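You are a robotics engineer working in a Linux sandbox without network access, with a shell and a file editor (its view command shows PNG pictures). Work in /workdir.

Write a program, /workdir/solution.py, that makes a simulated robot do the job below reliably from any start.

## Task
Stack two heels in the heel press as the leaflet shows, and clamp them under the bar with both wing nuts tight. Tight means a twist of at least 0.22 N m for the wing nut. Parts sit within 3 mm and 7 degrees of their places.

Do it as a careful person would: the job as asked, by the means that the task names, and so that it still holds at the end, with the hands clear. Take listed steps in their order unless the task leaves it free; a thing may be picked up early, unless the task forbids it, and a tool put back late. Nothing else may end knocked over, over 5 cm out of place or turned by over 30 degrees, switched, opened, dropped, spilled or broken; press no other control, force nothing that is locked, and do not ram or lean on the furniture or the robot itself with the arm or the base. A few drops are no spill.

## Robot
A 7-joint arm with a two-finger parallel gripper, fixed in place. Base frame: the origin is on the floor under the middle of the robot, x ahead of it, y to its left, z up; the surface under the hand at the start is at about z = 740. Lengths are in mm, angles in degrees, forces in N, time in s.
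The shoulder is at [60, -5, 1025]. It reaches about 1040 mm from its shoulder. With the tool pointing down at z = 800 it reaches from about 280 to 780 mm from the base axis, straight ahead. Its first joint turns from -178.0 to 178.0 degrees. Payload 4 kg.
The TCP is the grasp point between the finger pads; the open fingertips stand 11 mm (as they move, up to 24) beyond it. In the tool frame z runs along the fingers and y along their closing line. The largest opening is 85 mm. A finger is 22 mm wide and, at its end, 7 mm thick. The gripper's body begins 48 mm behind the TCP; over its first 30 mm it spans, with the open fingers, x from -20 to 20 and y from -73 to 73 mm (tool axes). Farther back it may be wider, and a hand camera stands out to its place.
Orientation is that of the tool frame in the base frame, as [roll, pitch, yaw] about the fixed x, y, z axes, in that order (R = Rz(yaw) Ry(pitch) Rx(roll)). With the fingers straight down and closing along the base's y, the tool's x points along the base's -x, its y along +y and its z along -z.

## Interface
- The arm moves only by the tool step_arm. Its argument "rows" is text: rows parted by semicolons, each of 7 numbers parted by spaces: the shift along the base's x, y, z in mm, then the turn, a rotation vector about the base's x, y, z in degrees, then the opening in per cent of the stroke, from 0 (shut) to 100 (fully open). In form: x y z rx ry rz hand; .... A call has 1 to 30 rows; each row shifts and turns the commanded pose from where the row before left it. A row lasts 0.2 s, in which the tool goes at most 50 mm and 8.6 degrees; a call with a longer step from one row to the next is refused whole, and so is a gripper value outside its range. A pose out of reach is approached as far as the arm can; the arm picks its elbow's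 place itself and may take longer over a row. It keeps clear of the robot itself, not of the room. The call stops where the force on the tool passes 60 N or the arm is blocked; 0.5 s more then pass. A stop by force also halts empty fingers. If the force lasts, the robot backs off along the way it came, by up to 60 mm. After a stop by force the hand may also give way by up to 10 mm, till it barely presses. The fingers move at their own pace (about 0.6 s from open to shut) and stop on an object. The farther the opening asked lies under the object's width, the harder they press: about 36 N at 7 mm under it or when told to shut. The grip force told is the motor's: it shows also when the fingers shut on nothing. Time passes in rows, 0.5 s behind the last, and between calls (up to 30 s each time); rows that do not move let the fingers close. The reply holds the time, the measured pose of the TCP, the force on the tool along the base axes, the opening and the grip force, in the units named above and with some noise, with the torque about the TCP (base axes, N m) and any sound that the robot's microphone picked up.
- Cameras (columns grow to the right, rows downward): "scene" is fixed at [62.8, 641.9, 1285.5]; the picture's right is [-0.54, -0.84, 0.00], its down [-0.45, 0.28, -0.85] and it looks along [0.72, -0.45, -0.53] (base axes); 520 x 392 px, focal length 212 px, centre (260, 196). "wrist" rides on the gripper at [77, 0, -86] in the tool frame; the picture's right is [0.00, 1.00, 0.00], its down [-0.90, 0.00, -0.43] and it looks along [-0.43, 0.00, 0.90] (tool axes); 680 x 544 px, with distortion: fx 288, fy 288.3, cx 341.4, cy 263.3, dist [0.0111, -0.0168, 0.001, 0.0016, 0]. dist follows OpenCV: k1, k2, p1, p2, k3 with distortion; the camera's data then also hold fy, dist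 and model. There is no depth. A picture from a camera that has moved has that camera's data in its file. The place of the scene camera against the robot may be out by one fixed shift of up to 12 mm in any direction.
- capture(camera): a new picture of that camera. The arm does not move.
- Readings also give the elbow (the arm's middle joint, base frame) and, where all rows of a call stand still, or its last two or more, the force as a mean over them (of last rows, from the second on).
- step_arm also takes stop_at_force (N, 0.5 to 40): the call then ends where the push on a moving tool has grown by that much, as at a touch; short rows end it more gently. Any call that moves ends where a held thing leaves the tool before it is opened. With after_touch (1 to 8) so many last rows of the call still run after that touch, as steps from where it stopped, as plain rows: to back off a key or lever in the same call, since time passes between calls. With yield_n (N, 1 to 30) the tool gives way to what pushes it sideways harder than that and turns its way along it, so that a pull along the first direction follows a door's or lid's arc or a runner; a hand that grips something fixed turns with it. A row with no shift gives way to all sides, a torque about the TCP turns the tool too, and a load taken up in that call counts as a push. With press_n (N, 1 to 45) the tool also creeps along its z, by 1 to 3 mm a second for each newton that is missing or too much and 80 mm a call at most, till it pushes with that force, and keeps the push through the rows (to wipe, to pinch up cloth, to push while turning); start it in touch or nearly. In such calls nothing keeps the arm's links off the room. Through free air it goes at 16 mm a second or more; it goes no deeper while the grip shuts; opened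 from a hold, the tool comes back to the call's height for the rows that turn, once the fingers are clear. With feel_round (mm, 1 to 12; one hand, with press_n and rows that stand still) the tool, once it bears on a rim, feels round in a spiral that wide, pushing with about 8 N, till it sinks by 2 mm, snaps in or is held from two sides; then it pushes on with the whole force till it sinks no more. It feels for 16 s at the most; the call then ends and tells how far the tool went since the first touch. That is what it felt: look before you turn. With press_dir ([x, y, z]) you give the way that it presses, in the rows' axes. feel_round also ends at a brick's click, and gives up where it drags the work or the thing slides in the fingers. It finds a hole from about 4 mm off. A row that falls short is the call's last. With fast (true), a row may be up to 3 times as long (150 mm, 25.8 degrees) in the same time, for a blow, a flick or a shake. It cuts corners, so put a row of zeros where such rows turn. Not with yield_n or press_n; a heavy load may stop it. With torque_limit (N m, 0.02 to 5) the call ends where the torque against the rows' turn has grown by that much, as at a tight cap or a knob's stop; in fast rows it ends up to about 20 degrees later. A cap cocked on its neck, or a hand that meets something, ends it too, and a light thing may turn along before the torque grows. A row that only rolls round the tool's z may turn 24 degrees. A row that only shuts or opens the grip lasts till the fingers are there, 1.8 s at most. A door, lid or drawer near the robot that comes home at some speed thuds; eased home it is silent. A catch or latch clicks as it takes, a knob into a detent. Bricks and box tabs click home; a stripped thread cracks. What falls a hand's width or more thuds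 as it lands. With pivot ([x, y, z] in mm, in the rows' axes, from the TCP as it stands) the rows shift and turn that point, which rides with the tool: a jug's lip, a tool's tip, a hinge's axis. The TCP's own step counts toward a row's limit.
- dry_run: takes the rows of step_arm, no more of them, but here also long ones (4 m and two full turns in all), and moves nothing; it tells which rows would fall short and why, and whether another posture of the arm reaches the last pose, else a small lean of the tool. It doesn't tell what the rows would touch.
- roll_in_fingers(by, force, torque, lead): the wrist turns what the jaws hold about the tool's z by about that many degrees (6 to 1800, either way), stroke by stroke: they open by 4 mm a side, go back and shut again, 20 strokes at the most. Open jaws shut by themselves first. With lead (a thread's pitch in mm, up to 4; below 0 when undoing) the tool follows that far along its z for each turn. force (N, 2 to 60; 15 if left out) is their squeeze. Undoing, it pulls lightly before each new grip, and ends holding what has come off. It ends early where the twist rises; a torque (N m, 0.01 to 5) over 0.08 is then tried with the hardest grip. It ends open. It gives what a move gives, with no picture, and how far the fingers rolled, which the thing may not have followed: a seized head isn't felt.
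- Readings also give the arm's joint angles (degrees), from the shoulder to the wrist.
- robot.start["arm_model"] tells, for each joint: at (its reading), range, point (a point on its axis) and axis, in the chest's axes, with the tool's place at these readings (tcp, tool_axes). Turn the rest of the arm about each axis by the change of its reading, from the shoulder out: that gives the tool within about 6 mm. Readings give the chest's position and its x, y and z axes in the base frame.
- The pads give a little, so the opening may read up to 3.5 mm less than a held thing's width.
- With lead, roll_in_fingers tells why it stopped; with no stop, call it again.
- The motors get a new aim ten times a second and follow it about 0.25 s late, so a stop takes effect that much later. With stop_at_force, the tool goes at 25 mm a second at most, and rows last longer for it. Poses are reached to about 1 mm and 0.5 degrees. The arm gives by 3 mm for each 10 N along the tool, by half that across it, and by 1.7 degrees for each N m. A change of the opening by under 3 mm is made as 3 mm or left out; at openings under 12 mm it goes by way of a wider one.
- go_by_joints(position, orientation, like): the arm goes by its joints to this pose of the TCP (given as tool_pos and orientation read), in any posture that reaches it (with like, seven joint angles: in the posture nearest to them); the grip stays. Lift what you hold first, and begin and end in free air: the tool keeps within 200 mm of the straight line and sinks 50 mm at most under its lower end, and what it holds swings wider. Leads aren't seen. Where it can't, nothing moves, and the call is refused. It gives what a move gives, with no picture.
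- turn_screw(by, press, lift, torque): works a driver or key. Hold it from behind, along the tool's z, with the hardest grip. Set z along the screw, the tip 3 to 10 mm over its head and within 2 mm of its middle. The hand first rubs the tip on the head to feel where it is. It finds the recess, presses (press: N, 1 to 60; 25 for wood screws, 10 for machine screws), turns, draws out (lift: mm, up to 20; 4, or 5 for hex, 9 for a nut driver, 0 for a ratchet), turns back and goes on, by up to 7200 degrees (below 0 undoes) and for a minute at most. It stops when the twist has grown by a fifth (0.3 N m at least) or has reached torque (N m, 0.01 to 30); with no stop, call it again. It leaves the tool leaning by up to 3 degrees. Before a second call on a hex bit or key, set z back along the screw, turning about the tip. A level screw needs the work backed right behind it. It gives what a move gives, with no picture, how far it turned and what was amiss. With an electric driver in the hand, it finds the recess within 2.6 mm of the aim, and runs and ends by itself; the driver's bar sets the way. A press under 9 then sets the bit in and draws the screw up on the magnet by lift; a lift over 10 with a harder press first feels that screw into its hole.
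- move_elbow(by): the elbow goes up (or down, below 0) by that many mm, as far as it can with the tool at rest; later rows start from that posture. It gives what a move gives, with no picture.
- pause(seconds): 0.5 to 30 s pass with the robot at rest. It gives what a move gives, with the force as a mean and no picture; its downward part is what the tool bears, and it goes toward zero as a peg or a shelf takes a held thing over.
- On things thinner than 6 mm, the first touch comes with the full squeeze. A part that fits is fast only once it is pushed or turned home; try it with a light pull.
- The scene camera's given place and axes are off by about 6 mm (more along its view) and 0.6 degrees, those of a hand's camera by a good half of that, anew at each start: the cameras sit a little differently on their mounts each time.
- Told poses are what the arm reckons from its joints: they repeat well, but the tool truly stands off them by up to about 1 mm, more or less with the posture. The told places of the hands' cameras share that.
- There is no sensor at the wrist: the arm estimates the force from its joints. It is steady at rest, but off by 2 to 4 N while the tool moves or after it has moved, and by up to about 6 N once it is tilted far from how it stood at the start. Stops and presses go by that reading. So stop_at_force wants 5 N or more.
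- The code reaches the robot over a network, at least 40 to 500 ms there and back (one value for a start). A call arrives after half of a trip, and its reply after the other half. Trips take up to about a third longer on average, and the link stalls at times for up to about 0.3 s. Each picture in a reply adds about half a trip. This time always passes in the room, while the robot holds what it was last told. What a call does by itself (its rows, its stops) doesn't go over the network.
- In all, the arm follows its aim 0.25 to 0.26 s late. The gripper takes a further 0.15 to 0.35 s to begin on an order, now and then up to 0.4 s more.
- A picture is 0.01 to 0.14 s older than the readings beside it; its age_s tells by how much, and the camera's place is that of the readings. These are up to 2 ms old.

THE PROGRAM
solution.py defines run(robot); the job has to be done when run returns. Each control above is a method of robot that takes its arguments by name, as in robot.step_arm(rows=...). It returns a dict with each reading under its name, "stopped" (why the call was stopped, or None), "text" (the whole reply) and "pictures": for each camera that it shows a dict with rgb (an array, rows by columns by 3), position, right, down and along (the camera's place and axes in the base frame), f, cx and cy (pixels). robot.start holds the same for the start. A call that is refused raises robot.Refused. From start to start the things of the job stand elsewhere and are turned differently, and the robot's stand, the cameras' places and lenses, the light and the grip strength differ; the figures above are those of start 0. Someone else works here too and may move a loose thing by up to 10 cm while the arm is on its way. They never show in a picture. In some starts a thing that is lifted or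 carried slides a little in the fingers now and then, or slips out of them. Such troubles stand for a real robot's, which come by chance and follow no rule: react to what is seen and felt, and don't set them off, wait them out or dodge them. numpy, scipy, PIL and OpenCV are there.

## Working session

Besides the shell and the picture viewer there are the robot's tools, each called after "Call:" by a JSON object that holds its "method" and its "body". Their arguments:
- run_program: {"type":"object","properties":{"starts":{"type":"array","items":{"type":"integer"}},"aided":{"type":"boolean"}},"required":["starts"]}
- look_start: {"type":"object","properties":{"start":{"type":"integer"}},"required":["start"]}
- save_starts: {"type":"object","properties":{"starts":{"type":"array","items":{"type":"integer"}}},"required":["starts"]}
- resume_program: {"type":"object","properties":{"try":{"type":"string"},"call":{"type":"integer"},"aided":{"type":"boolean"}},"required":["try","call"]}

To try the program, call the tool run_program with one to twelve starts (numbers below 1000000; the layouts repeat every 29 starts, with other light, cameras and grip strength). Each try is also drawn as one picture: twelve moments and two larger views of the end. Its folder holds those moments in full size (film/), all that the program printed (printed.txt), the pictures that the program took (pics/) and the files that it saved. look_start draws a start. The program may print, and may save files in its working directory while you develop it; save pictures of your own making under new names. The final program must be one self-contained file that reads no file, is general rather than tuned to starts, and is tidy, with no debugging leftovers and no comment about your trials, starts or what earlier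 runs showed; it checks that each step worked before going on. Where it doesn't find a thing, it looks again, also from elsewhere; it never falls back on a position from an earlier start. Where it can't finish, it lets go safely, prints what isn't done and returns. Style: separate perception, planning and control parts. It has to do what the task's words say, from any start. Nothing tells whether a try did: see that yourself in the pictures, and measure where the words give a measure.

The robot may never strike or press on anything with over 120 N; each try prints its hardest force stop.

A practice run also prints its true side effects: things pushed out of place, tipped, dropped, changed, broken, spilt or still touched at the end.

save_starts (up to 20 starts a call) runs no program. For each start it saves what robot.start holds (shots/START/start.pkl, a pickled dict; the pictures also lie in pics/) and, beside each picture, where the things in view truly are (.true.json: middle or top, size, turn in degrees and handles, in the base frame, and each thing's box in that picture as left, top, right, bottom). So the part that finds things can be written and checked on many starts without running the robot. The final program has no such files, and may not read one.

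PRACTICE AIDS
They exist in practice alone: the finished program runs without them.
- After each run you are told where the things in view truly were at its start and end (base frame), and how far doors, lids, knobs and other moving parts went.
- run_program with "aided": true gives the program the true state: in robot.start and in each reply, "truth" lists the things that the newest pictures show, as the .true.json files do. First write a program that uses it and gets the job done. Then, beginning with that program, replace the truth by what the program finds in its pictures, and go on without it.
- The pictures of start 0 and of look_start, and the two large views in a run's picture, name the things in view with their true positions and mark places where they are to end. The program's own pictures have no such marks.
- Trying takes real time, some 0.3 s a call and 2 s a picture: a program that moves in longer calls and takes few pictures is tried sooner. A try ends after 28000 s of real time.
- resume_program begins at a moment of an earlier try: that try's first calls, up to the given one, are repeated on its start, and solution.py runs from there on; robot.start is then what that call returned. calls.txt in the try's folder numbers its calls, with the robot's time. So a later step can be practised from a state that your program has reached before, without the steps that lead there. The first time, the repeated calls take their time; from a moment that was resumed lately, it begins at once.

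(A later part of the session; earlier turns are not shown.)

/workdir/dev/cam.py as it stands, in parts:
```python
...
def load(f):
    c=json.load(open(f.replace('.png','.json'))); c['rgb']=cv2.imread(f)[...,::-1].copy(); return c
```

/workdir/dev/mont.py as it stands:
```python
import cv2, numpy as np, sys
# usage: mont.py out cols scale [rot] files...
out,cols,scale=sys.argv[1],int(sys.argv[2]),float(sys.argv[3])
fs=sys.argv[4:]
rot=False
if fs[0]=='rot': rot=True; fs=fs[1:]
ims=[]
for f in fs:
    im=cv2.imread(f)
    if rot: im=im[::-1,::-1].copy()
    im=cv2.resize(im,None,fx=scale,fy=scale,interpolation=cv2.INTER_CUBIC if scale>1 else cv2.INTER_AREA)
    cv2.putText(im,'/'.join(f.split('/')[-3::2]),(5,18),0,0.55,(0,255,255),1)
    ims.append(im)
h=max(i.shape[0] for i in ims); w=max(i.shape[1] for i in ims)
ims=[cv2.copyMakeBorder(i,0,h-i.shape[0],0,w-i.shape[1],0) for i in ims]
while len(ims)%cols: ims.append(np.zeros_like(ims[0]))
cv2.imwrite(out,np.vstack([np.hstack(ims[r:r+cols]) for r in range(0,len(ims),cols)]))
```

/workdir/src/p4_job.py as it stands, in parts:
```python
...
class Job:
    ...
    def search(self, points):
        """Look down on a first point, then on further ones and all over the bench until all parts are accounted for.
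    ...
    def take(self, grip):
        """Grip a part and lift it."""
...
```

Call:
{"method": "run_program", "body": {"starts": [2024,2018,2021,2022,2023,2025,2026,2027,2028,2000,2014,2006]}}

```text
start 2024: the program ran to its end; ended at 1367 s after 569 calls; force stops 0; side effects: none; picture: runs/056_start2024/film.png
truly, at the start (base frame, mm): largest heel lift middle [67.0, 688.0, 744.0], turned -36.0 degrees; large heel lift middle [447.0, 126.0, 744.0], turned -39.0 degrees; medium heel lift middle [63.0, 802.0, 744.0], turned 167.0 degrees; small heel lift middle [460.0, 351.0, 744.0], turned 162.0 degrees; rubber heel tip middle [30.0, 479.0, 744.0], turned 63.0 degrees; largest heel lift middle [511.0, 453.0, 744.0], turned -38.0 degrees; large heel lift middle [161.0, 841.0, 744.0], turned -71.0 degrees; medium heel lift middle [646.0, 369.0, 744.0], turned 102.0 degrees; small heel lift middle [94.0, 527.0, 744.0], turned 46.0 degrees; rubber heel tip middle [622.0, 267.0, 744.0], turned -15.0 degrees; press bar middle [322.0, 271.0, 746.0], turned 109.0 degrees; wing nut middle [343.0, 580.0, 748.0], turned -153.0 degrees; heel leaflet middle [512.0, 687.0, 873.0], turned -50.0 degrees
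truly, at the end (base frame, mm): largest heel lift middle [276.0, 554.0, 760.0], turned -45.0 degrees; large heel lift middle [274.0, 553.0, 769.0], turned -45.0 degrees; medium heel lift middle [339.0, 485.0, 778.0], turned -45.0 degrees; small heel lift middle [337.0, 484.0, 787.0], turned -45.0 degrees; rubber heel tip middle [336.0, 483.0, 795.0], turned -45.0 degrees; largest heel lift middle [341.0, 489.0, 760.0], turned -45.0 degrees; large heel lift middle [340.0, 487.0, 769.0], turned -45.0 degrees; medium heel lift middle [274.0, 551.0, 778.0], turned -45.0 degrees; small heel lift middle [272.0, 549.0, 787.0], turned -45.0 degrees; rubber heel tip middle [271.0, 548.0, 795.0], turned -45.0 degrees; press bar middle [303.0, 515.0, 805.0], turned 135.0 degrees; wing nut middle [227.0, 593.0, 822.0], turned -162.0 degrees; wing nut middle [380.0, 440.0, 822.0], turned -103.0 degrees; heel leaflet middle [512.0, 687.0, 873.0], turned -50.0 degrees
Trouble: the fingers did not shut on the largest heel lift as they should.
Both heels are clamped, and both wing nuts are tight.

start 2018: the program ran to its end; ended at 1205 s after 515 calls; force stops 0; side effects: none; picture: runs/056_start2018/film.png
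truly, at the start (base frame, mm): largest heel lift middle [539.0, 264.0, 744.0], turned 106.0 degrees; large heel lift middle [667.0, -343.0, 744.0], turned -176.0 degrees; medium heel lift middle [887.0, 222.0, 744.0], turned 31.0 degrees; small heel lift middle [481.0, -90.0, 744.0], turned 147.0 degrees; rubber heel tip middle [659.0, 284.0, 744.0], turned 121.0 degrees; largest heel lift middle [694.0, -213.0, 744.0], turned -72.0 degrees; large heel lift middle [773.0, 228.0, 744.0], turned 8.0 degrees; medium heel lift middle [526.0, -216.0, 744.0], turned 154.0 degrees; small heel lift middle [608.0, 395.0, 744.0], turned 44.0 degrees; rubber heel tip middle [648.0, -135.0, 744.0], turned 96.0 degrees; press bar middle [547.0, 50.0, 746.0], turned -90.0 degrees; wing nut middle [606.0, 40.0, 748.0], turned -45.0 degrees; wing nut middle [761.0, 146.0, 748.0], turned -81.0 degrees
truly, at the end (base frame, mm): largest heel lift middle [687.0, 3.0, 760.0], turned -90.0 degrees; large heel lift middle [685.0, 96.0, 769.0], turned -91.0 degrees; medium heel lift middle [683.0, 3.0, 778.0], turned -90.0 degrees; small heel lift middle [681.0, 4.0, 787.0], turned -90.0 degrees; rubber heel tip middle [679.0, 96.0, 795.0], turned -90.0 degrees; largest heel lift middle [687.0, 95.0, 760.0], turned -90.0 degrees; large heel lift middle [685.0, 4.0, 769.0], turned -90.0 degrees; medium heel lift middle [683.0, 96.0, 778.0], turned -90.0 degrees; small heel lift middle [680.0, 96.0, 787.0], turned -90.0 degrees; rubber heel tip middle [679.0, 4.0, 795.0], turned -90.0 degrees; press bar middle [680.0, 49.0, 805.0], turned -90.0 degrees; wing nut middle [680.0, -58.0, 822.0], turned 174.0 degrees; wing nut middle [680.0, 158.0, 822.0], turned -167.0 degrees; heel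 leaflet middle [936.0, -66.0, 873.0], turned -76.0 degrees
Both heels are clamped, and both wing nuts are tight.

start 2021: the program ran to its end; ended at 1379 s after 522 calls; force stops 0; side effects: none; picture: runs/056_start2021/film.png
truly, at the start (base frame, mm): largest heel lift middle [797.0, 208.0, 744.0], turned -88.0 degrees; large heel lift middle [661.0, -141.0, 744.0], turned 152.0 degrees; medium heel lift middle [816.0, 514.0, 744.0], turned -51.0 degrees; small heel lift middle [726.0, -226.0, 744.0], turned 101.0 degrees; rubber heel tip middle [547.0, 486.0, 744.0], turned 86.0 degrees; largest heel lift middle [844.0, -131.0, 744.0], turned -75.0 degrees; large heel lift middle [658.0, 362.0, 744.0], turned 119.0 degrees; medium heel lift middle [555.0, 20.0, 744.0], turned -103.0 degrees; small heel lift middle [507.0, 377.0, 744.0], turned -95.0 degrees; rubber heel tip middle [761.0, -94.0, 744.0], turned -57.0 degrees; press bar middle [543.0, 195.0, 746.0], turned 68.0 degrees; wing nut middle [791.0, 66.0, 748.0], turned 118.0 degrees; wing nut middle [532.0, -269.0, 748.0], turned 122.0 degrees
truly, at the end (base frame, mm): largest heel lift middle [687.0, 195.0, 760.0], turned -90.0 degrees; large heel lift middle [685.0, 104.0, 769.0], turned -90.0 degrees; medium heel lift middle [683.0, 103.0, 778.0], turned -90.0 degrees; small heel lift middle [681.0, 196.0, 787.0], turned -90.0 degrees; rubber heel tip middle [679.0, 104.0, 795.0], turned -90.0 degrees; largest heel lift middle [687.0, 104.0, 760.0], turned -90.0 degrees; large heel lift middle [685.0, 196.0, 769.0], turned -90.0 degrees; medium heel lift middle [683.0, 196.0, 778.0], turned -90.0 degrees; small heel lift middle [680.0, 104.0, 787.0], turned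 -90.0 degrees; rubber heel tip middle [679.0, 196.0, 795.0], turned -90.0 degrees; press bar middle [679.0, 149.0, 805.0], turned 90.0 degrees; wing nut middle [680.0, 42.0, 822.0], turned -146.0 degrees; wing nut middle [680.0, 258.0, 822.0], turned 169.0 degrees; heel leaflet middle [958.0, 164.0, 873.0], turned -92.0 degrees
Trouble: no clear way was found for the hand.
Both heels are clamped, and both wing nuts are tight.

start 2022: the program ran to its end; ended at 1268 s after 540 calls; force stops 0; side effects: none; picture: runs/056_start2022/film.png
truly, at the start (base frame, mm): largest heel lift middle [652.0, -122.0, 744.0], turned 176.0 degrees; large heel lift middle [356.0, -754.0, 744.0], turned 149.0 degrees; medium heel lift middle [415.0, -193.0, 744.0], turned 163.0 degrees; small heel lift middle [266.0, -523.0, 744.0], turned -160.0 degrees; rubber heel tip middle [544.0, -326.0, 744.0], turned 163.0 degrees; largest heel lift middle [548.0, -635.0, 744.0], turned -88.0 degrees; large heel lift middle [473.0, -58.0, 744.0], turned 90.0 degrees; medium heel lift middle [244.0, -735.0, 744.0], turned 156.0 degrees; small heel lift middle [374.0, 19.0, 744.0], turned -79.0 degrees; rubber heel tip middle [540.0, -493.0, 744.0], turned -159.0 degrees; press bar middle [227.0, -155.0, 746.0], turned 87.0 degrees; wing nut middle [285.0, -381.0, 748.0], turned -74.0 degrees; wing nut middle [401.0, -615.0, 748.0], turned 126.0 degrees; marking pen middle [263.0, 210.0, 821.0], turned 90.0 degrees; right jig template middle [442.0, 216.0, 769.0], turned 0.0 degrees
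truly, at the end (base frame, mm): largest heel lift middle [436.0, -355.0, 760.0], turned -90.0 degrees; large heel lift middle [435.0, -447.0, 769.0], turned -90.0 degrees; medium heel lift middle [433.0, -355.0, 778.0], turned -90.0 degrees; small heel lift middle [431.0, -355.0, 787.0], turned -90.0 degrees; rubber heel tip middle [430.0, -355.0, 795.0], turned -90.0 degrees; largest heel lift middle [436.0, -447.0, 760.0], turned -90.0 degrees; large heel lift middle [434.0, -355.0, 769.0], turned -90.0 degrees; medium heel lift middle [432.0, -447.0, 778.0], turned -90.0 degrees; small heel lift middle [431.0, -447.0, 787.0], turned -90.0 degrees; rubber heel tip middle [429.0, -447.0, 795.0], turned -90.0 degrees; press bar middle [430.0, -401.0, 805.0], turned 90.0 degrees; wing nut middle [430.0, -508.0, 822.0], turned 83.0 degrees; wing nut middle [430.0, -292.0, 822.0], turned 100.0 degrees; heel leaflet middle [707.0, -488.0, 873.0], turned -90.0 degrees
Trouble: the fingers did not shut on the medium heel lift as they should.
Both heels are clamped, and both wing nuts are tight.

start 2023: the program ran to its end; ended at 1527 s after 618 calls; force stops 0; side effects: none; picture: runs/056_start2023/film.png
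truly, at the start (base frame, mm): largest heel lift middle [470.0, 155.0, 744.0], turned 26.0 degrees; large heel lift middle [553.0, -117.0, 744.0], turned 49.0 degrees; medium heel lift middle [758.0, 435.0, 744.0], turned 76.0 degrees; small heel lift middle [530.0, -236.0, 744.0], turned 18.0 degrees; rubber heel tip middle [526.0, 268.0, 744.0], turned -69.0 degrees; largest heel lift middle [811.0, -121.0, 744.0], turned -64.0 degrees; large heel lift middle [634.0, 410.0, 744.0], turned 40.0 degrees; medium heel lift middle [476.0, 62.0, 744.0], turned 11.0 degrees; small heel lift middle [544.0, 429.0, 744.0], turned -130.0 degrees; rubber heel tip middle [480.0, -36.0, 744.0], turned 15.0 degrees; press bar middle [577.0, 82.0, 746.0], turned 105.0 degrees; wing nut middle [797.0, 94.0, 748.0], turned -61.0 degrees; wing nut middle [746.0, 8.0, 748.0], turned 75.0 degrees
truly, at the end (base frame, mm): largest heel lift middle [687.0, 146.0, 760.0], turned -90.0 degrees; large heel lift middle [685.0, 55.0, 769.0], turned -90.0 degrees; medium heel lift middle [683.0, 55.0, 778.0], turned -90.0 degrees; small heel lift middle [681.0, 55.0, 787.0], turned -90.0 degrees; rubber heel tip middle [679.0, 146.0, 795.0], turned -90.0 degrees; largest heel lift middle [687.0, 55.0, 760.0], turned -90.0 degrees; large heel lift middle [685.0, 147.0, 769.0], turned -90.0 degrees; medium heel lift middle [683.0, 147.0, 778.0], turned -90.0 degrees; small heel lift middle [681.0, 146.0, 787.0], turned -90.0 degrees; rubber heel tip middle [680.0, 55.0, 795.0], turned -90.0 degrees; press bar middle [680.0, 100.0, 805.0], turned -90.0 degrees; wing nut middle [680.0, 208.0, 822.0], turned -144.0 degrees; wing nut middle [680.0, -8.0, 822.0], turned -32.0 degrees; heel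 leaflet middle [968.0, 82.0, 873.0], turned -89.0 degrees
Trouble: the largest heel lift has slid in the fingers.
Trouble: the arm did not get through (stopped in row 7: the held thing left the tool; the commanded pose is now the measured one).
Trouble: the arm did not get through (stopped in row 20: the held thing left the tool; the commanded pose is now the measured one).
Trouble: the fingers did not shut on the rubber heel tip as they should.
Both heels are clamped, and both wing nuts are tight.

start 2025: the program ran to its end; ended at 1296 s after 577 calls; force stops 0; side effects: none; picture: runs/056_start2025/film.png
truly, at the start (base frame, mm): largest heel lift middle [502.0, 297.0, 744.0], turned -4.0 degrees; large heel lift middle [510.0, 167.0, 744.0], turned 127.0 degrees; medium heel lift middle [681.0, 333.0, 744.0], turned -27.0 degrees; small heel lift middle [728.0, -31.0, 744.0], turned 6.0 degrees; rubber heel tip middle [773.0, 344.0, 744.0], turned 139.0 degrees; largest heel lift middle [725.0, -146.0, 744.0], turned -95.0 degrees; large heel lift middle [556.0, 397.0, 744.0], turned -167.0 degrees; medium heel lift middle [464.0, -143.0, 744.0], turned 129.0 degrees; small heel lift middle [470.0, 392.0, 744.0], turned 107.0 degrees; rubber heel tip middle [435.0, -15.0, 744.0], turned 74.0 degrees; press bar middle [726.0, 154.0, 746.0], turned -86.0 degrees; wing nut middle [519.0, -25.0, 748.0], turned 48.0 degrees; wing nut middle [598.0, -249.0, 748.0], turned -131.0 degrees
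truly, at the end (base frame, mm): largest heel lift middle [636.0, 3.0, 760.0], turned -90.0 degrees; large heel lift middle [634.0, 96.0, 769.0], turned -90.0 degrees; medium heel lift middle [632.0, 3.0, 778.0], turned -90.0 degrees; small heel lift middle [631.0, 3.0, 787.0], turned -90.0 degrees; rubber heel tip middle [629.0, 3.0, 795.0], turned -90.0 degrees; largest heel lift middle [637.0, 96.0, 760.0], turned -90.0 degrees; large heel lift middle [634.0, 3.0, 769.0], turned -90.0 degrees; medium heel lift middle [632.0, 96.0, 778.0], turned -90.0 degrees; small heel lift middle [630.0, 96.0, 787.0], turned -90.0 degrees; rubber heel tip middle [629.0, 96.0, 795.0], turned -90.0 degrees; press bar middle [629.0, 50.0, 805.0], turned 90.0 degrees; wing nut middle [630.0, 158.0, 822.0], turned 118.0 degrees; wing nut middle [630.0, -58.0, 822.0], turned -163.0 degrees; heel leaflet middle [922.0, 11.0, 873.0], turned -101.0 degrees
Trouble: the arm did not get through (stopped in row 11: the held thing left the tool; the commanded pose is now the measured one).
Trouble: the small heel lift has slid in the fingers.
Trouble: the fingers met something beside the small heel lift.
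Trouble: the rubber heel tip has slid in the fingers.
Trouble: the arm did not get through (stopped in row 9: the held thing left the tool; the commanded pose is now the measured one).
Both heels are clamped, and both wing nuts are tight.

start 2026: the program ran to its end; ended at 1289 s after 515 calls; force stops 0; side effects: none; picture: runs/056_start2026/film.png
truly, at the start (base frame, mm): largest heel lift middle [739.0, 217.0, 744.0], turned -93.0 degrees; large heel lift middle [624.0, -232.0, 744.0], turned -168.0 degrees; medium heel lift middle [716.0, 324.0, 744.0], turned 150.0 degrees; small heel lift middle [647.0, -332.0, 744.0], turned -72.0 degrees; rubber heel tip middle [738.0, 77.0, 744.0], turned -74.0 degrees; largest heel lift middle [732.0, -270.0, 744.0], turned -71.0 degrees; large heel lift middle [544.0, 422.0, 744.0], turned -8.0 degrees; medium heel lift middle [438.0, -112.0, 744.0], turned -177.0 degrees; small heel lift middle [455.0, 321.0, 744.0], turned -151.0 degrees; rubber heel tip middle [512.0, -394.0, 744.0], turned -165.0 degrees; press bar middle [471.0, 90.0, 746.0], turned -97.0 degrees; wing nut middle [529.0, -75.0, 748.0], turned 77.0 degrees; wing nut middle [659.0, -155.0, 748.0], turned 148.0 degrees
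truly, at the end (base frame, mm): largest heel lift middle [636.0, -46.0, 760.0], turned -90.0 degrees; large heel lift middle [635.0, 46.0, 769.0], turned -90.0 degrees; medium heel lift middle [632.0, -47.0, 778.0], turned -90.0 degrees; small heel lift middle [630.0, 46.0, 787.0], turned -90.0 degrees; rubber heel tip middle [629.0, 46.0, 795.0], turned -90.0 degrees; largest heel lift middle [637.0, 46.0, 760.0], turned -90.0 degrees; large heel lift middle [634.0, -46.0, 769.0], turned -90.0 degrees; medium heel lift middle [633.0, 46.0, 778.0], turned -90.0 degrees; small heel lift middle [630.0, -46.0, 787.0], turned -90.0 degrees; rubber heel tip middle [629.0, -47.0, 795.0], turned -90.0 degrees; press bar middle [629.0, -1.0, 805.0], turned -90.0 degrees; wing nut middle [630.0, 108.0, 822.0], turned 162.0 degrees; wing nut middle [630.0, -108.0, 822.0], turned -87.0 degrees; heel leaflet middle [919.0, -41.0, 873.0], turned -79.0 degrees
Trouble: the arm did not get through (stopped in row 9: the held thing left the tool; the commanded pose is now the measured one).
Trouble: the arm did not get through (stopped in row 9: the held thing left the tool; the commanded pose is now the measured one).
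Both heels are clamped, and both wing nuts are tight.

start 2027: the program ran to its end; ended at 1371 s after 504 calls; force stops 0; side effects: none; picture: runs/056_start2027/film.png
truly, at the start (base frame, mm): largest heel lift middle [779.0, 109.0, 744.0], turned 70.0 degrees; large heel lift middle [537.0, -259.0, 744.0], turned 177.0 degrees; medium heel lift middle [722.0, 230.0, 744.0], turned -76.0 degrees; small heel lift middle [774.0, -4.0, 744.0], turned -1.0 degrees; rubber heel tip middle [544.0, 388.0, 744.0], turned -65.0 degrees; largest heel lift middle [814.0, -305.0, 744.0], turned -78.0 degrees; large heel lift middle [651.0, 387.0, 744.0], turned 55.0 degrees; medium heel lift middle [683.0, -221.0, 744.0], turned 141.0 degrees; small heel lift middle [854.0, 362.0, 744.0], turned 95.0 degrees; rubber heel tip middle [532.0, -339.0, 744.0], turned 20.0 degrees; press bar middle [565.0, 9.0, 746.0], turned 85.0 degrees; wing nut middle [569.0, 261.0, 748.0], turned -47.0 degrees; wing nut middle [621.0, -334.0, 748.0], turned 84.0 degrees; marking pen middle [513.0, 610.0, 821.0], turned 90.0 degrees
truly, at the end (base frame, mm): largest heel lift middle [687.0, 46.0, 760.0], turned -90.0 degrees; large heel lift middle [685.0, -47.0, 769.0], turned -90.0 degrees; medium heel lift middle [683.0, -46.0, 778.0], turned -90.0 degrees; small heel lift middle [681.0, 46.0, 787.0], turned -90.0 degrees; rubber heel tip middle [680.0, 46.0, 795.0], turned -90.0 degrees; largest heel lift middle [687.0, -46.0, 760.0], turned -90.0 degrees; large heel lift middle [685.0, 46.0, 769.0], turned -90.0 degrees; medium heel lift middle [683.0, 46.0, 778.0], turned -90.0 degrees; small heel lift middle [681.0, -46.0, 787.0], turned -90.0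 degrees; rubber heel tip middle [680.0, -46.0, 795.0], turned -90.0 degrees; press bar middle [681.0, -1.0, 805.0], turned 90.0 degrees; wing nut middle [680.0, -108.0, 822.0], turned 151.0 degrees; wing nut middle [680.0, 108.0, 822.0], turned -154.0 degrees; heel leaflet middle [962.0, 57.0, 873.0], turned -83.0 degrees
Both heels are clamped, and both wing nuts are tight.

start 2028: the program ran to its end; ended at 2400 s after 1163 calls; force stops 0; side effects: hl nut1 on the floor; picture: runs/056_start2028/film.png
truly, at the start (base frame, mm): largest heel lift middle [672.0, 284.0, 744.0], turned 13.0 degrees; large heel lift middle [558.0, -315.0, 744.0], turned 58.0 degrees; medium heel lift middle [839.0, 341.0, 744.0], turned 63.0 degrees; small heel lift middle [762.0, -85.0, 744.0], turned 88.0 degrees; rubber heel tip middle [550.0, -122.0, 744.0], turned 91.0 degrees; largest heel lift middle [694.0, -265.0, 744.0], turned -104.0 degrees; large heel lift middle [547.0, 397.0, 744.0], turned -79.0 degrees; medium heel lift middle [558.0, -202.0, 744.0], turned -92.0 degrees; small heel lift middle [851.0, 244.0, 744.0], turned 59.0 degrees; rubber heel tip middle [710.0, -173.0, 744.0], turned -179.0 degrees; press bar middle [548.0, 99.0, 746.0], turned 95.0 degrees; wing nut middle [550.0, 319.0, 748.0], turned 82.0 degrees; wing nut middle [492.0, -199.0, 748.0], turned -116.0 degrees; marking pen middle [513.0, 660.0, 821.0], turned 90.0 degrees
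truly, at the end (base frame, mm): largest heel lift middle [687.0, 95.0, 760.0], turned -90.0 degrees; large heel lift middle [685.0, 3.0, 769.0], turned -90.0 degrees; medium heel lift middle [683.0, 3.0, 778.0], turned -90.0 degrees; small heel lift middle [681.0, 96.0, 787.0], turned -90.0 degrees; rubber heel tip middle [680.0, 3.0, 796.0], turned -90.0 degrees; largest heel lift middle [687.0, 4.0, 760.0], turned -90.0 degrees; large heel lift middle [685.0, 96.0, 769.0], turned -90.0 degrees; medium heel lift middle [683.0, 95.0, 778.0], turned -90.0 degrees; small heel lift middle [680.0, 3.0, 787.0], turned -90.0 degrees; rubber heel tip middle [680.0, 96.0, 796.0], turned -90.0 degrees; press bar middle [680.0, 49.0, 805.0], turned 90.0 degrees; wing nut middle [680.0, 158.0, 827.0], turned -25.0 degrees; heel leaflet middle [932.0, -66.0, 873.0], turned -94.0 degrees
Trouble: the arm did not get through (stopped in row 5: the held thing left the tool; the commanded pose is now the measured one).
Trouble: the arm did not get through (stopped in row 7: the held thing left the tool; the commanded pose is now the measured one).
Trouble: the arm did not get through (stopped in row 7: the held thing left the tool; the commanded pose is now the measured one).
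Trouble: the arm did not get through (stopped in row 9: the held thing left the tool; the commanded pose is now the measured one).
Trouble: no clear way was found for the hand.
Trouble: no wing nut was found.
Trouble: no wing nut was found.
Trouble: no wing nut was found.
Trouble: no clear way was found for the hand.
Trouble: no clear way was found for the hand.
Trouble: no wing nut was found.
Trouble: no wing nut was found.
Trouble: no wing nut was found.
Not done: fit the wing nut on the right; tighten the wing nuts.

start 2000: the program ran to its end; ended at 1306 s after 578 calls; force stops 0; side effects: none; picture: runs/056_start2000/film.png
truly, at the start (base frame, mm): largest heel lift middle [596.0, 231.0, 744.0], turned -69.0 degrees; large heel lift middle [500.0, -106.0, 744.0], turned 142.0 degrees; medium heel lift middle [713.0, 310.0, 744.0], turned 169.0 degrees; small heel lift middle [554.0, -199.0, 744.0], turned 29.0 degrees; rubber heel tip middle [568.0, 352.0, 744.0], turned 106.0 degrees; largest heel lift middle [717.0, -307.0, 744.0], turned -118.0 degrees; large heel lift middle [715.0, 194.0, 744.0], turned -3.0 degrees; medium heel lift middle [466.0, -207.0, 744.0], turned -166.0 degrees; small heel lift middle [480.0, 350.0, 744.0], turned 17.0 degrees; rubber heel tip middle [576.0, -344.0, 744.0], turned -123.0 degrees; press bar middle [481.0, 87.0, 746.0], turned -83.0 degrees; wing nut middle [737.0, 76.0, 748.0], turned -3.0 degrees; wing nut middle [707.0, -1.0, 748.0], turned -141.0 degrees
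truly, at the end (base frame, mm): largest heel lift middle [637.0, 46.0, 760.0], turned -90.0 degrees; large heel lift middle [635.0, -47.0, 769.0], turned -90.0 degrees; medium heel lift middle [633.0, 47.0, 778.0], turned -90.0 degrees; small heel lift middle [631.0, 46.0, 787.0], turned -90.0 degrees; rubber heel tip middle [629.0, 46.0, 795.0], turned -90.0 degrees; largest heel lift middle [637.0, -46.0, 760.0], turned -90.0 degrees; large heel lift middle [635.0, 46.0, 769.0], turned -90.0 degrees; medium heel lift middle [633.0, -47.0, 778.0], turned -90.0 degrees; small heel lift middle [630.0, -46.0, 787.0], turned -90.0 degrees; rubber heel tip middle [629.0, -46.0, 795.0], turned -90.0 degrees; press bar middle [630.0, -1.0, 805.0], turned -90.0 degrees; wing nut middle [630.0, 108.0, 822.0], turned -166.0 degrees; wing nut middle [630.0, -108.0, 822.0], turned 141.0 degrees; heel leaflet middle [899.0, 45.0, 873.0], turned -92.0 degrees
Trouble: the fingers did not shut on the medium heel lift as they should.
Trouble: the small heel lift did not go down into its place.
Trouble: the arm did not get through (stopped in row 15: the held thing left the tool; the commanded pose is now the measured one).
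Both heels are clamped, and both wing nuts are tight.

start 2014: the program ran to its end; ended at 1230 s after 515 calls; force stops 0; side effects: none; picture: runs/056_start2014/film.png
truly, at the start (base frame, mm): largest heel lift middle [674.0, 155.0, 744.0], turned -84.0 degrees; large heel lift middle [587.0, -407.0, 744.0], turned -83.0 degrees; medium heel lift middle [858.0, 276.0, 744.0], turned -25.0 degrees; small heel lift middle [643.0, -305.0, 744.0], turned -141.0 degrees; rubber heel tip middle [573.0, 90.0, 744.0], turned 158.0 degrees; largest heel lift middle [733.0, -348.0, 744.0], turned -57.0 degrees; large heel lift middle [525.0, 278.0, 744.0], turned 148.0 degrees; medium heel lift middle [767.0, -190.0, 744.0], turned 177.0 degrees; small heel lift middle [567.0, 185.0, 744.0], turned 41.0 degrees; rubber heel tip middle [490.0, -227.0, 744.0], turned 10.0 degrees; press bar middle [564.0, -211.0, 746.0], turned 95.0 degrees; wing nut middle [608.0, 319.0, 748.0], turned -20.0 degrees; wing nut middle [483.0, -315.0, 748.0], turned -179.0 degrees
truly, at the end (base frame, mm): largest heel lift middle [687.0, -4.0, 760.0], turned -90.0 degrees; large heel lift middle [685.0, -96.0, 769.0], turned -90.0 degrees; medium heel lift middle [682.0, -97.0, 778.0], turned -90.0 degrees; small heel lift middle [681.0, -4.0, 787.0], turned -90.0 degrees; rubber heel tip middle [679.0, -4.0, 795.0], turned -90.0 degrees; largest heel lift middle [687.0, -96.0, 760.0], turned -90.0 degrees; large heel lift middle [685.0, -4.0, 769.0], turned -90.0 degrees; medium heel lift middle [683.0, -4.0, 778.0], turned -90.0 degrees; small heel lift middle [680.0, -96.0, 787.0], turned -90.0 degrees; rubber heel tip middle [679.0, -97.0, 795.0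], turned -90.0 degrees; press bar middle [679.0, -49.0, 805.0], turned 90.0 degrees; wing nut middle [680.0, -158.0, 822.0], turned 167.0 degrees; wing nut middle [680.0, 58.0, 822.0], turned -159.0 degrees; heel leaflet middle [956.0, -152.0, 873.0], turned -86.0 degrees
Trouble: the fingers did not shut on the large heel lift as they should.
Both heels are clamped, and both wing nuts are tight.

start 2006: the program ran to its end; ended at 1415 s after 591 calls; force stops 0; side effects: none; picture: runs/056_start2006/film.png
truly, at the start (base frame, mm): largest heel lift middle [509.0, 99.0, 744.0], turned -74.0 degrees; large heel lift middle [718.0, -68.0, 744.0], turned -176.0 degrees; medium heel lift middle [655.0, 342.0, 744.0], turned 151.0 degrees; small heel lift middle [520.0, -126.0, 744.0], turned -95.0 degrees; rubber heel tip middle [467.0, 216.0, 744.0], turned -176.0 degrees; largest heel lift middle [684.0, -281.0, 744.0], turned -112.0 degrees; large heel lift middle [687.0, 185.0, 744.0], turned -175.0 degrees; medium heel lift middle [735.0, -371.0, 744.0], turned -105.0 degrees; small heel lift middle [796.0, 216.0, 744.0], turned 83.0 degrees; rubber heel tip middle [555.0, -255.0, 744.0], turned 101.0 degrees; press bar middle [430.0, 1.0, 746.0], turned -94.0 degrees; wing nut middle [748.0, 26.0, 748.0], turned 83.0 degrees; wing nut middle [526.0, -55.0, 748.0], turned -42.0 degrees
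truly, at the end (base frame, mm): largest heel lift middle [637.0, 46.0, 760.0], turned -90.0 degrees; large heel lift middle [635.0, -46.0, 769.0], turned -90.0 degrees; medium heel lift middle [633.0, -47.0, 778.0], turned -90.0 degrees; small heel lift middle [630.0, 45.0, 787.0], turned -90.0 degrees; rubber heel tip middle [629.0, -47.0, 795.0], turned -91.0 degrees; largest heel lift middle [637.0, -46.0, 760.0], turned -90.0 degrees; large heel lift middle [635.0, 46.0, 769.0], turned -90.0 degrees; medium heel lift middle [633.0, 45.0, 778.0], turned -90.0 degrees; small heel lift middle [630.0, -47.0, 787.0], turned -90.0 degrees; rubber heel tip middle [629.0, 46.0, 795.0], turned -90.0 degrees; press bar middle [630.0, 0.0, 805.0], turned 90.0 degrees; wing nut middle [630.0, -108.0, 822.0], turned -151.0 degrees; wing nut middle [630.0, 108.0, 822.0], turned 140.0 degrees; heel leaflet middle [891.0, -59.0, 873.0], turned -85.0 degrees
Trouble: the largest heel lift has slid in the fingers.
Trouble: the fingers did not shut on the medium heel lift as they should.
Trouble: the arm did not get through (stopped in row 5: the held thing left the tool; the commanded pose is now the measured one).
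Trouble: the medium heel lift is not where it was seen.
Trouble: the arm did not get through (stopped in row 10: the held thing left the tool; the commanded pose is now the measured one).
Both heels are clamped, and both wing nuts are tight.
```

```bash
cd /workdir; ls runs/056_start2028 runs/056_start2028/film; ls runs/056_start2028/pics | wc -l; ls runs/056_start2028/pics | head -5; head -5 runs/056_start2028/calls.txt; cat runs/056_start2028/printed.txt | head -8
```

```text
runs/056_start2028:
calls.txt
film
film.png
pics
printed.txt
solution.py

runs/056_start2028/film:
00_0s.png
01_62s.png
02_114s.png
03_241s.png
04_372s.png
05_571s.png
06_786s.png
07_980s.png
08_1220s.png
09_1671s.png
10_2056s.png
11_2400s.png
958
000_scene.json
000_scene.png
000_wrist.json
000_wrist.png
004_wrist.json
1 1.3 s step_arm
2 9.1 s go_by_joints
3 9.1 s capture
4 10.8 s step_arm
5 13.6 s step_arm
Trouble: the arm did not get through (stopped in row 5: the held thing left the tool; the commanded pose is now the measured one).
Trouble: the arm did not get through (stopped in row 7: the held thing left the tool; the commanded pose is now the measured one).
Trouble: the arm did not get through (stopped in row 7: the held thing left the tool; the commanded pose is now the measured one).
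Trouble: the arm did not get through (stopped in row 9: the held thing left the tool; the commanded pose is now the measured one).
Trouble: no clear way was found for the hand.
Trouble: no wing nut was found.
Trouble: no wing nut was found.
Trouble: no wing nut was found.
```

View /workdir/runs/056_start2028/film.png

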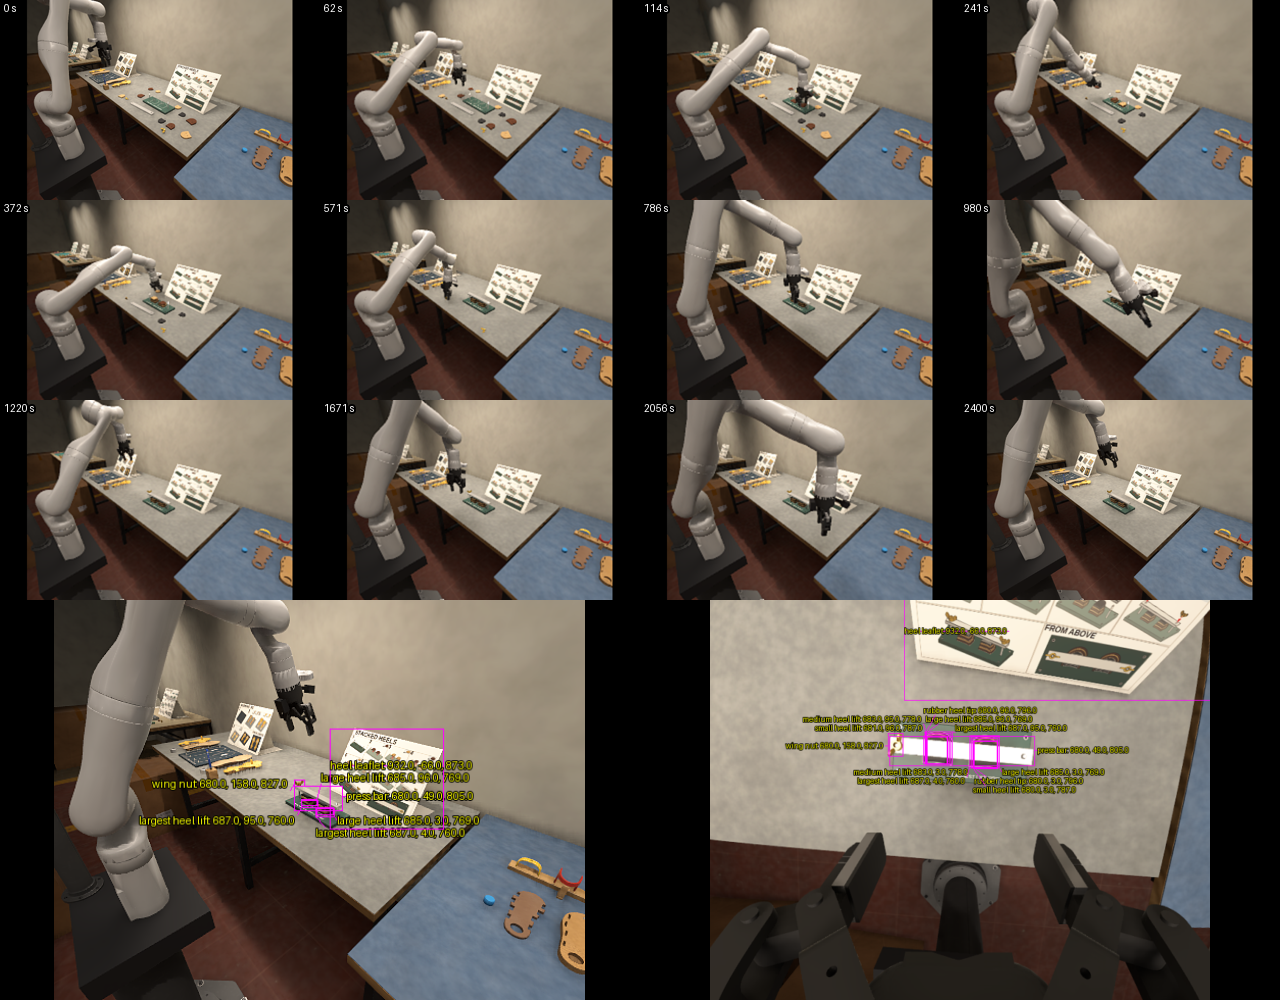

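```bash
cd /workdir; python3 - <<'E'
import json,glob,numpy as np
r='runs/056_start2028'
calls={int(l.split()[0]):l.split()[1] for l in open(r+'/calls.txt')}
caps=[int(l.split()[0]) for l in open(r+'/calls.txt') if 'capture' in l]
fs=sorted(glob.glob(r+'/pics/*_wrist.json'),key=lambda f:int(f.split('/')[-1].split('_')[0]))[1:]
print(open(fs[0]).read()[:600])
for c,f in zip(caps,fs):
    if 560<float(calls[c])<860:
        d=json.load(open(f)); print(c,calls[c],f.split('/')[-1],np.round(d['position']).astype(int),np.round(d['along'],2))
E
```

```text
{"position": [647.7, -5.2, 1186.0], "right": [-0.0047, -1.0, 0.0026], "down": [-0.9918, 0.005, 0.1274], "along": [-0.1274, -0.002, -0.9919], "f": 288.0, "cx": 341.4, "cy": 263.3, "fy": 288.3, "dist": [0.0111, -0.0168, 0.001, 0.0016, 0], "model": "radial", "age_s": 0.048}
298 592.3 342_wrist.json [655 244 951] [-0.43  0.03 -0.9 ]
300 595.3 344_wrist.json [ 543  339 1030] [-0.12 -0.06 -0.99]
302 598.2 346_wrist.json [ 624  168 1030] [-0.12 -0.06 -0.99]
304 601.0 348_wrist.json [ 487  129 1030] [-0.12 -0.06 -0.99]
306 603.5 351_wrist.json [ 427  255 1031] [-0.12 -0.06 -0.99]
312 619.9 357_wrist.json [650 244 951] [-0.43  0.03 -0.9 ]
314 623.7 359_wrist.json [712 226 952] [-0.18 -0.39 -0.91]
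325 646.7 371_wrist.json [ 464 -185  990] [ 0.04 -0.02 -1.  ]
327 649.3 373_wrist.json [ 539 -115 1044] [-0.12  0.05 -0.99]
329 652.2 375_wrist.json [ 459 -287 1044] [-0.12  0.05 -0.99]
331 654.6 377_wrist.json [ 574 -325 1024] [-0.39  0.18 -0.9 ]
333 657.4 379_wrist.json [ 641 -180 1024] [-0.39  0.18 -0.9 ]
343 680.5 390_wrist.json [ 464 -186 1186] [-0.12  0.06 -0.99]
346 686.0 393_wrist.json [ 534 -238  963] [-0.34  0.27 -0.9 ]
348 689.0 395_wrist.json [ 523 -109 1044] [-0.12  0.05 -0.99]
350 691.9 397_wrist.json [ 443 -282 1043] [-0.12  0.05 -0.99]
352 694.3 399_wrist.json [ 558 -318 1024] [-0.39  0.18 -0.9 ]
354 697.0 401_wrist.json [ 626 -174 1024] [-0.39  0.18 -0.9 ]
367 735.1 415_wrist.json [ 582 -106  949] [-0.24 -0.53 -0.81]
369 740.0 417_wrist.json [ 581 -126 1044] [-0.12  0.05 -0.99]
371 743.0 419_wrist.json [ 505 -300 1043] [-0.12  0.05 -0.99]
373 745.4 422_wrist.json [ 620 -334 1023] [-0.4   0.17 -0.9 ]
375 748.2 424_wrist.json [ 684 -188 1024] [-0.4   0.17 -0.9 ]
384 774.3 433_wrist.json [ 517 -198 1186] [-0.12  0.05 -0.99]
386 778.2 435_wrist.json [ 459  -93 1043] [-0.12  0.06 -0.99]
388 781.2 437_wrist.json [ 375 -262 1043] [-0.12  0.06 -0.99]
390 783.5 439_wrist.json [ 489 -303 1024] [-0.38  0.19 -0.9 ]
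392 786.3 442_wrist.json [ 560 -160 1024] [-0.38  0.19 -0.9 ]
394 793.6 444_wrist.json [ 706   56 1044] [-0.13  0.01 -0.99]
396 796.6 446_wrist.json [ 695 -133 1044] [-0.13  0.01 -0.99]
398 799.3 448_wrist.json [ 556 -100 1044] [-0.13  0.01 -0.99]
400 802.1 450_wrist.json [ 564   40 1043] [-0.13  0.01 -0.99]
402 809.9 452_wrist.json [ 515 -201 1186] [-0.12  0.05 -0.99]
404 814.0 454_wrist.json [ 561 -347 1043] [-0.1   0.09 -0.99]
406 820.6 456_wrist.json [ 346 -370 1044] [-0.1   0.09 -0.99]
408 823.3 458_wrist.json [ 443 -269 1043] [-0.1   0.09 -0.99]
410 831.4 461_wrist.json [ 653   47 1186] [-0.13 -0.01 -0.99]
412 836.1 463_wrist.json [ 826 -204 1051] [ 0.07 -0.03 -1.  ]
414 840.0 465_wrist.json [ 525 -143 1185] [-0.13  0.04 -0.99]
416 843.5 467_wrist.json [ 505 -260 1024] [-0.4   0.16 -0.9 ]
418 846.2 469_wrist.json [ 564 -111 1024] [-0.4   0.16 -0.9 ]
420 849.6 471_wrist.json [ 393 -302 1024] [-0.4   0.16 -0.9 ]
422 853.3 473_wrist.json [ 509   -4 1024] [-0.4   0.16 -0.9 ]
```

```bash
cd /workdir; sed -n 333,386p runs/056_start2028/calls.txt | tr '\n' ';'; P=runs/056_start2028/pics; python3 dev/mont.py /tmp/m.png 3 0.65 $P/371_wrist.png $P/390_wrist.png $P/393_wrist.png $P/415_wrist.png $P/433_wrist.png $P/437_wrist.png
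```

```text
333 657.4 s capture;334 665.9 s step_arm;335 667.5 s step_arm;336 669.7 s step_arm;337 671.7 s step_arm;338 673.3 s step_arm;339 674.7 s step_arm;340 675.7 s step_arm;341 677.5 s step_arm;342 680.4 s step_arm;343 680.5 s capture;344 682.5 s step_arm;345 685.9 s step_arm;346 686.0 s capture;347 688.9 s step_arm;348 689.0 s capture;349 691.9 s step_arm;350 691.9 s capture;351 694.2 s step_arm;352 694.3 s capture;353 697.0 s step_arm;354 697.0 s capture;355 705.7 s step_arm;356 707.3 s step_arm;357 709.5 s step_arm;358 711.4 s step_arm;359 713.9 s step_arm;360 717.9 s step_arm;361 719.5 s step_arm;362 723.8 s step_arm;363 725.0 s step_arm;364 727.6 s step_arm;365 734.2 s step_arm;366 735.0 s step_arm;367 735.1 s capture;368 740.0 s step_arm;369 740.0 s capture;370 742.9 s step_arm;371 743.0 s capture;372 745.4 s step_arm;373 745.4 s capture;374 748.1 s step_arm;375 748.2 s capture;376 759.0 s step_arm;377 760.6 s step_arm;378 762.8 s step_arm;379 765.0 s step_arm;380 767.1 s step_arm;381 768.5 s step_arm;382 769.7 s step_arm;383 774.2 s step_arm;384 774.3 s capture;385 778.1 s step_arm;386 778.2 s capture;
```

View /tmp/m.png

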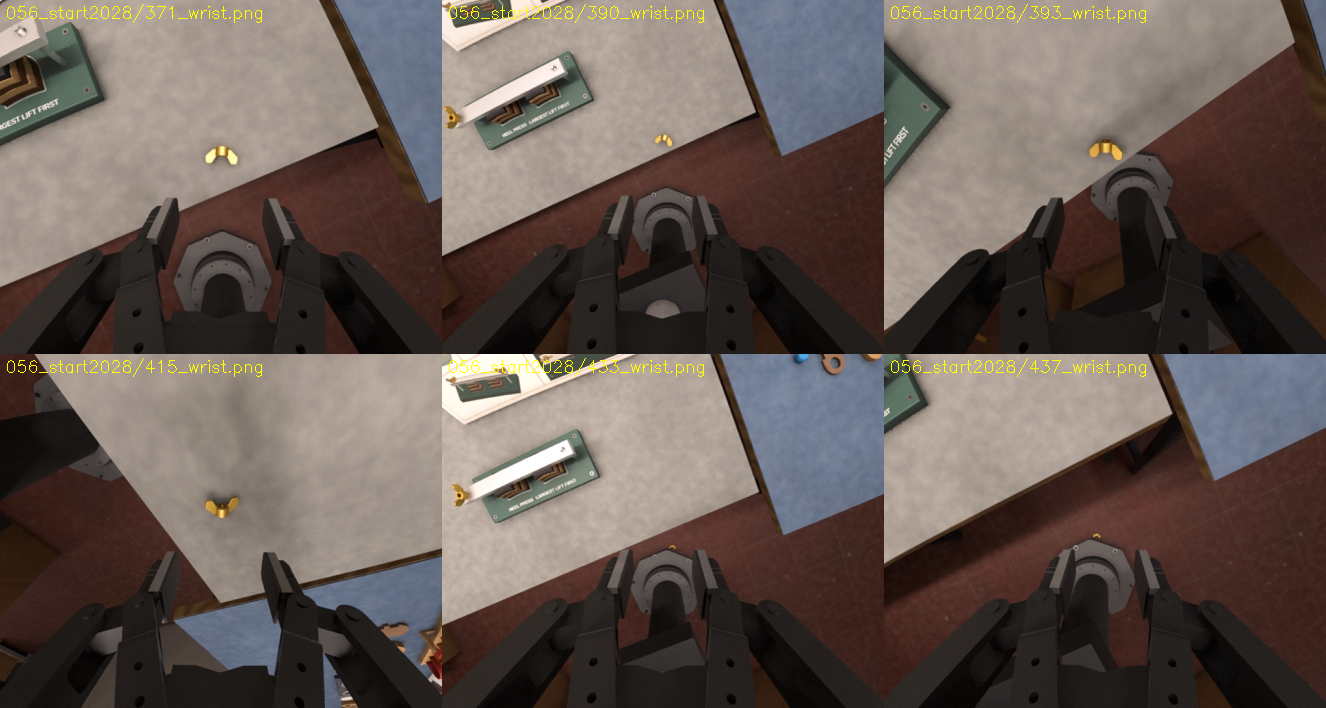

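```bash
cd /workdir; cat dev/exp_slip.py | head -40; grep -h -B3 -A12 "dev drop" runs/048_start180/log.txt | head -50 | cut -c1-220
```

```text
# deliberate drops while carrying
_go=Job.go_over; RNG=[None]; DROPS=[0]; PD={'brown':.13,'tan':.13,'black':.35,'metal':.35,'brass':.25}
def _go_over(self,goal):
    if RNG[0] is None: RNG[0]=np.random.default_rng(int(abs(self.scene.press[0,3]*1000+self.scene.press[1,3]*77)))
    load,arm=self.load,self.arm
    if load is not None and DROPS[0]<4 and distance(arm.aim,at_height(goal,arm.aim[2,3]))>60 and RNG[0].random()<PD[load.part.kind.colour]:
        route=plan_route(self.scene,arm.aim,goal,arm.opening,apply(load.held,load.part.kind.hull))
        if route:
            n=min(len(route),max(1,int(len(route)*RNG[0].uniform(.15,1.05)))); DROPS[0]+=1
            arm.travel(route[:n]); a=arm.asked
            log('DEV DROP',load.part.kind.name,apply(inverse(self.scene.press),arm.pose[:3,3]).round())
            arm.work_fingers(min(85,load.pinch.width+12)); arm.work_fingers(a)
            arm.travel(route[n-1:n+3]); raise Trouble('dev drop')
    return _go(self,goal)
Job.go_over=_go_over
[88]    stop_a=8 pos [677.8, 199.0, 760.3] F [3.7, 0.4, 0.3] T [-0.12, 0.59, 0.02] w 68.0 
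[91] held large heel lift sup 0.99 seen 0.94 moved [-0.17  0.03  0.01 -0.09  0.08  0.03] w 54.8
[92] DEV DROP large heel lift [  5.  40. 109.]
[95] TROUBLE in advance dev drop
[95] RECOVER 46.4 46 True
[97] search [[683.   7. 864.]
 [678. 199. 744.]] missing ['large heel lift']
[107] inspect-inplace large heel lift sup 0.49 seen 1.00 moved [ 2.24  1.14 -3.7   2.11  1.56 -1.13]
[107] rest find_fallen large heel lift GONE [767.92  26.19 744.47]
[107] inspect large heel lift [766.  25. 760.] 4 (array([767.92,  26.19, 755.36]), 'slant 25', 'askew', '')
[107] parts small[647, -197] small[616, 262] medium[575, 372] rubber[755, -324] medium[556, -359] rubber[704, 294] wing[749, 48] press[539, 23] wing[491, 200] large[768, 26]
[107] === advance large heel lift 3 clock 242.9 real 264 joints [ 18.  26.   9. 101.  -3.  36.  -6.]
[107] take large heel lift [767.92  26.19 755.36] slant 25 tilt 15 roll -1 askew  pinch -90 55 open 69.0
[111]    stop_a=8 pos [766.2, 27.1, 767.3] F [2.1, 1.2, 0.5] T [-0.12, 0.36, 0.14] w 69.2 
[113] set down slant 12 tool slant 28
[116]    stop_a=6 pos [652.9, -298.4, 763.0] F [1.9, 1.5, 1.1] T [-0.22, 0.27, -0.03] w 54.8 stopped in row 19: touch
--
[199]    stop_a=8 pos [647.5, -197.1, 761.5] F [3.3, 0.9, 0.5] T [-0.14, 0.45, 0.14] w 61.2 
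[202] held small heel lift sup 1.00 seen 0.93 moved [ 0.3   0.44 -0.    0.08 -0.1   0.05] w 46.4
[203] DEV DROP small heel lift [ -0.  15. 107.]
[206] TROUBLE in advance dev drop
[206] RECOVER 38.0 38 True
[208] search [[ 680.   45.  865.]
 [ 648. -198.  744.]] missing ['small heel lift']
[218] inspect-inplace small heel lift sup 0.26 seen 0.71 moved [-1.73  1.66  9.26  0.13 -0.67 -0.43]
[218] rest find_fallen small heel lift GONE [631.91 -18.41 744.47]
[218] inspect small heel lift [630. -18. 760.] 4 (array([631.91, -18.41, 760.55]), 'slant 1', 'askew', '')
[218] parts small[616, 262] rubber[755, -324] rubber[704, 294] wing[749, 48] press[539, 23] wing[491, 200] small[632, -18]
[218] === advance small heel lift 6 clock 497.5 real 518 joints [  2.  11. -11. 124.  13.  29. -25.]
[218] take small heel lift [631.91 -18.41 760.55] slant 1 tilt 0 roll -0 askew  pinch 0 46 open 60.0
[222]    stop_a=8 pos [628.6, -18.2, 779.3] F [0.6, 0.4, 0.3] T [-0.08, 0.11, 0.19] w 60.0 
[224] set down slant 1 tool slant 2
[227]    stop_a=6 pos [572.5, -201.4, 763.5] F [1.6, 1.0, 0.1] T [-0.33, 0.29, 0.1] w 46.0 stopped in row 18: touch
--
[273] held small heel lift sup 0.97 seen 0.93 moved [ 0.82 -0.12  0.01 -0.17 -0.06  0.07] w 46.4
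[274] DEV DROP small heel lift [ -97. -203.  108.]
[275]    SOUND heard: thud
[277] TROUBLE in advance dev drop
[277] RECOVER 38.0 38 True
[279] search [[ 613. -150.  864.]
 [ 569. -221.  744.]] missing ['small heel lift']
[281] parts rubber[755, -324] rubber[704, 294] wing[749, 48] press[539, 23] wing[491, 200] small[578, -205]
[281] === advance small heel lift 7 clock 645.0 real 649 joints [-18.  14.  -3.  87.   1.  61.  -0.]
[284] rest measure small heel lift moved [ 0.02 -0.11  0.02 -0.    0.01 -0.17]
[284] take small heel lift [ 578.24 -204.72  744.49] slant 0 tilt 10 roll 0   pinch -90 47 open 61.0
[287]    stop_a=8 pos [577.2, -204.1, 763.5] F [2.1, 1.0, 0.9] T [-0.04, 0.45, 0.07] w 60.8 
[290] held small heel lift sup 0.93 seen 0.94 moved [ 1.21 -0.15  0.01 -0.09  0.02  0.06] w 46.8
[292] held small heel lift sup 0.99 seen 0.94 moved [ 1.2  -0.17  0.01 -0.1   0.12  0.1 ] w 46.8
[294]    stop_a=10 pos [680.7, -46.0, 807.4] F [1.1, 0.0, 1.6] T [0.19, 0.03, 0.02] w 46.8 stopped in row 13: touch
[297] stacked small heel lift sup 0.98 seen 1.00 moved [ 0.5  -0.45  0.15  0.01  0.01 -0.05]
```

```bash
cd /workdir; cat > dev/t_dropdist.py <<'E'
import re,glob,numpy as np
res={}
for r in sorted(glob.glob('runs/04[2-9]_*')+glob.glob('runs/05[0-3]*')):
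    try: L=open(r+'/log.txt').read().split('\n'); J={int(l.split()[0]):eval(re.findall(r'\[([^\]]*)\]',l)[0]) for l in open(r+'/joints.txt')}
    except Exception: continue
    last=None;take=None
    for i,l in enumerate(L):
        m=re.match(r'\[(\d+)\] (.*)',l)
        if not m: continue
        n,t=int(m[1]),m[2]
        if t.startswith('parts'): last=re.findall(r'(\w+)\[(-?\d+), (-?\d+)\]',t)
        if t.startswith('take '): take=(t.split()[1],np.array([float(x) for x in re.search(r'\[([^\]]*)\]',t)[1].split()]))
        dev=t.startswith('DEV DROP'); nat=t.startswith('TROUBLE in take') and 'held thing left' in t
        if dev or nat:
            p=np.array(J[n][:2]); name=take[0]
            nxt=next((x for x in L[i:] if '] parts' in x),None)
            if nxt is None: continue
            new=[np.array([int(a),int(b)]) for k,a,b in re.findall(r'(\w+)\[(-?\d+), (-?\d+)\]',nxt) if k==name and all(np.hypot(int(a)-int(c),int(b)-int(d))>3 for kk,c,d in last if np.hypot(int(c)-take[1][0],int(d)-take[1][1])>15)]
            d=min([np.linalg.norm(q-p) for q in new],default=999)
            key={'wing':'nut','rubber':'tip','press':'bar'}.get(name,'lift')
            res.setdefault((key,'dev' if dev else 'nat'),[]).append(int(d))
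for k,v in sorted(res.items()): print(k,len(v),sorted(v))
E
python3 dev/t_dropdist.py
```

```text
('bar', 'dev') 16 [12, 12, 12, 13, 13, 13, 13, 13, 18, 23, 25, 33, 43, 44, 46, 999]
('bar', 'nat') 1 [13]
('lift', 'dev') 71 [0, 0, 1, 1, 1, 1, 1, 1, 2, 2, 2, 2, 2, 4, 4, 4, 5, 5, 5, 6, 6, 6, 7, 9, 10, 11, 11, 12, 13, 13, 13, 14, 15, 15, 16, 17, 21, 21, 21, 21, 28, 29, 30, 30, 34, 35, 35, 36, 44, 47, 52, 54, 55, 67, 67, 70, 72, 73, 77, 80, 82, 85, 87, 87, 93, 103, 108, 130, 211, 999, 999]
('lift', 'nat') 25 [0, 1, 1, 2, 2, 2, 2, 2, 2, 2, 3, 3, 3, 4, 4, 6, 7, 7, 7, 8, 8, 11, 26, 42, 78]
('nut', 'dev') 28 [0, 0, 0, 0, 0, 0, 1, 1, 8, 17, 26, 43, 51, 56, 59, 64, 64, 68, 71, 74, 77, 95, 107, 113, 116, 127, 132, 152]
('nut', 'nat') 12 [2, 3, 6, 9, 12, 18, 19, 23, 23, 24, 27, 29]
('tip', 'dev') 46 [0, 0, 6, 9, 12, 13, 14, 15, 20, 22, 22, 22, 26, 27, 28, 31, 32, 34, 35, 36, 37, 38, 39, 39, 39, 43, 43, 43, 54, 55, 59, 60, 61, 66, 68, 71, 74, 79, 85, 87, 111, 139, 164, 190, 999, 999]
```

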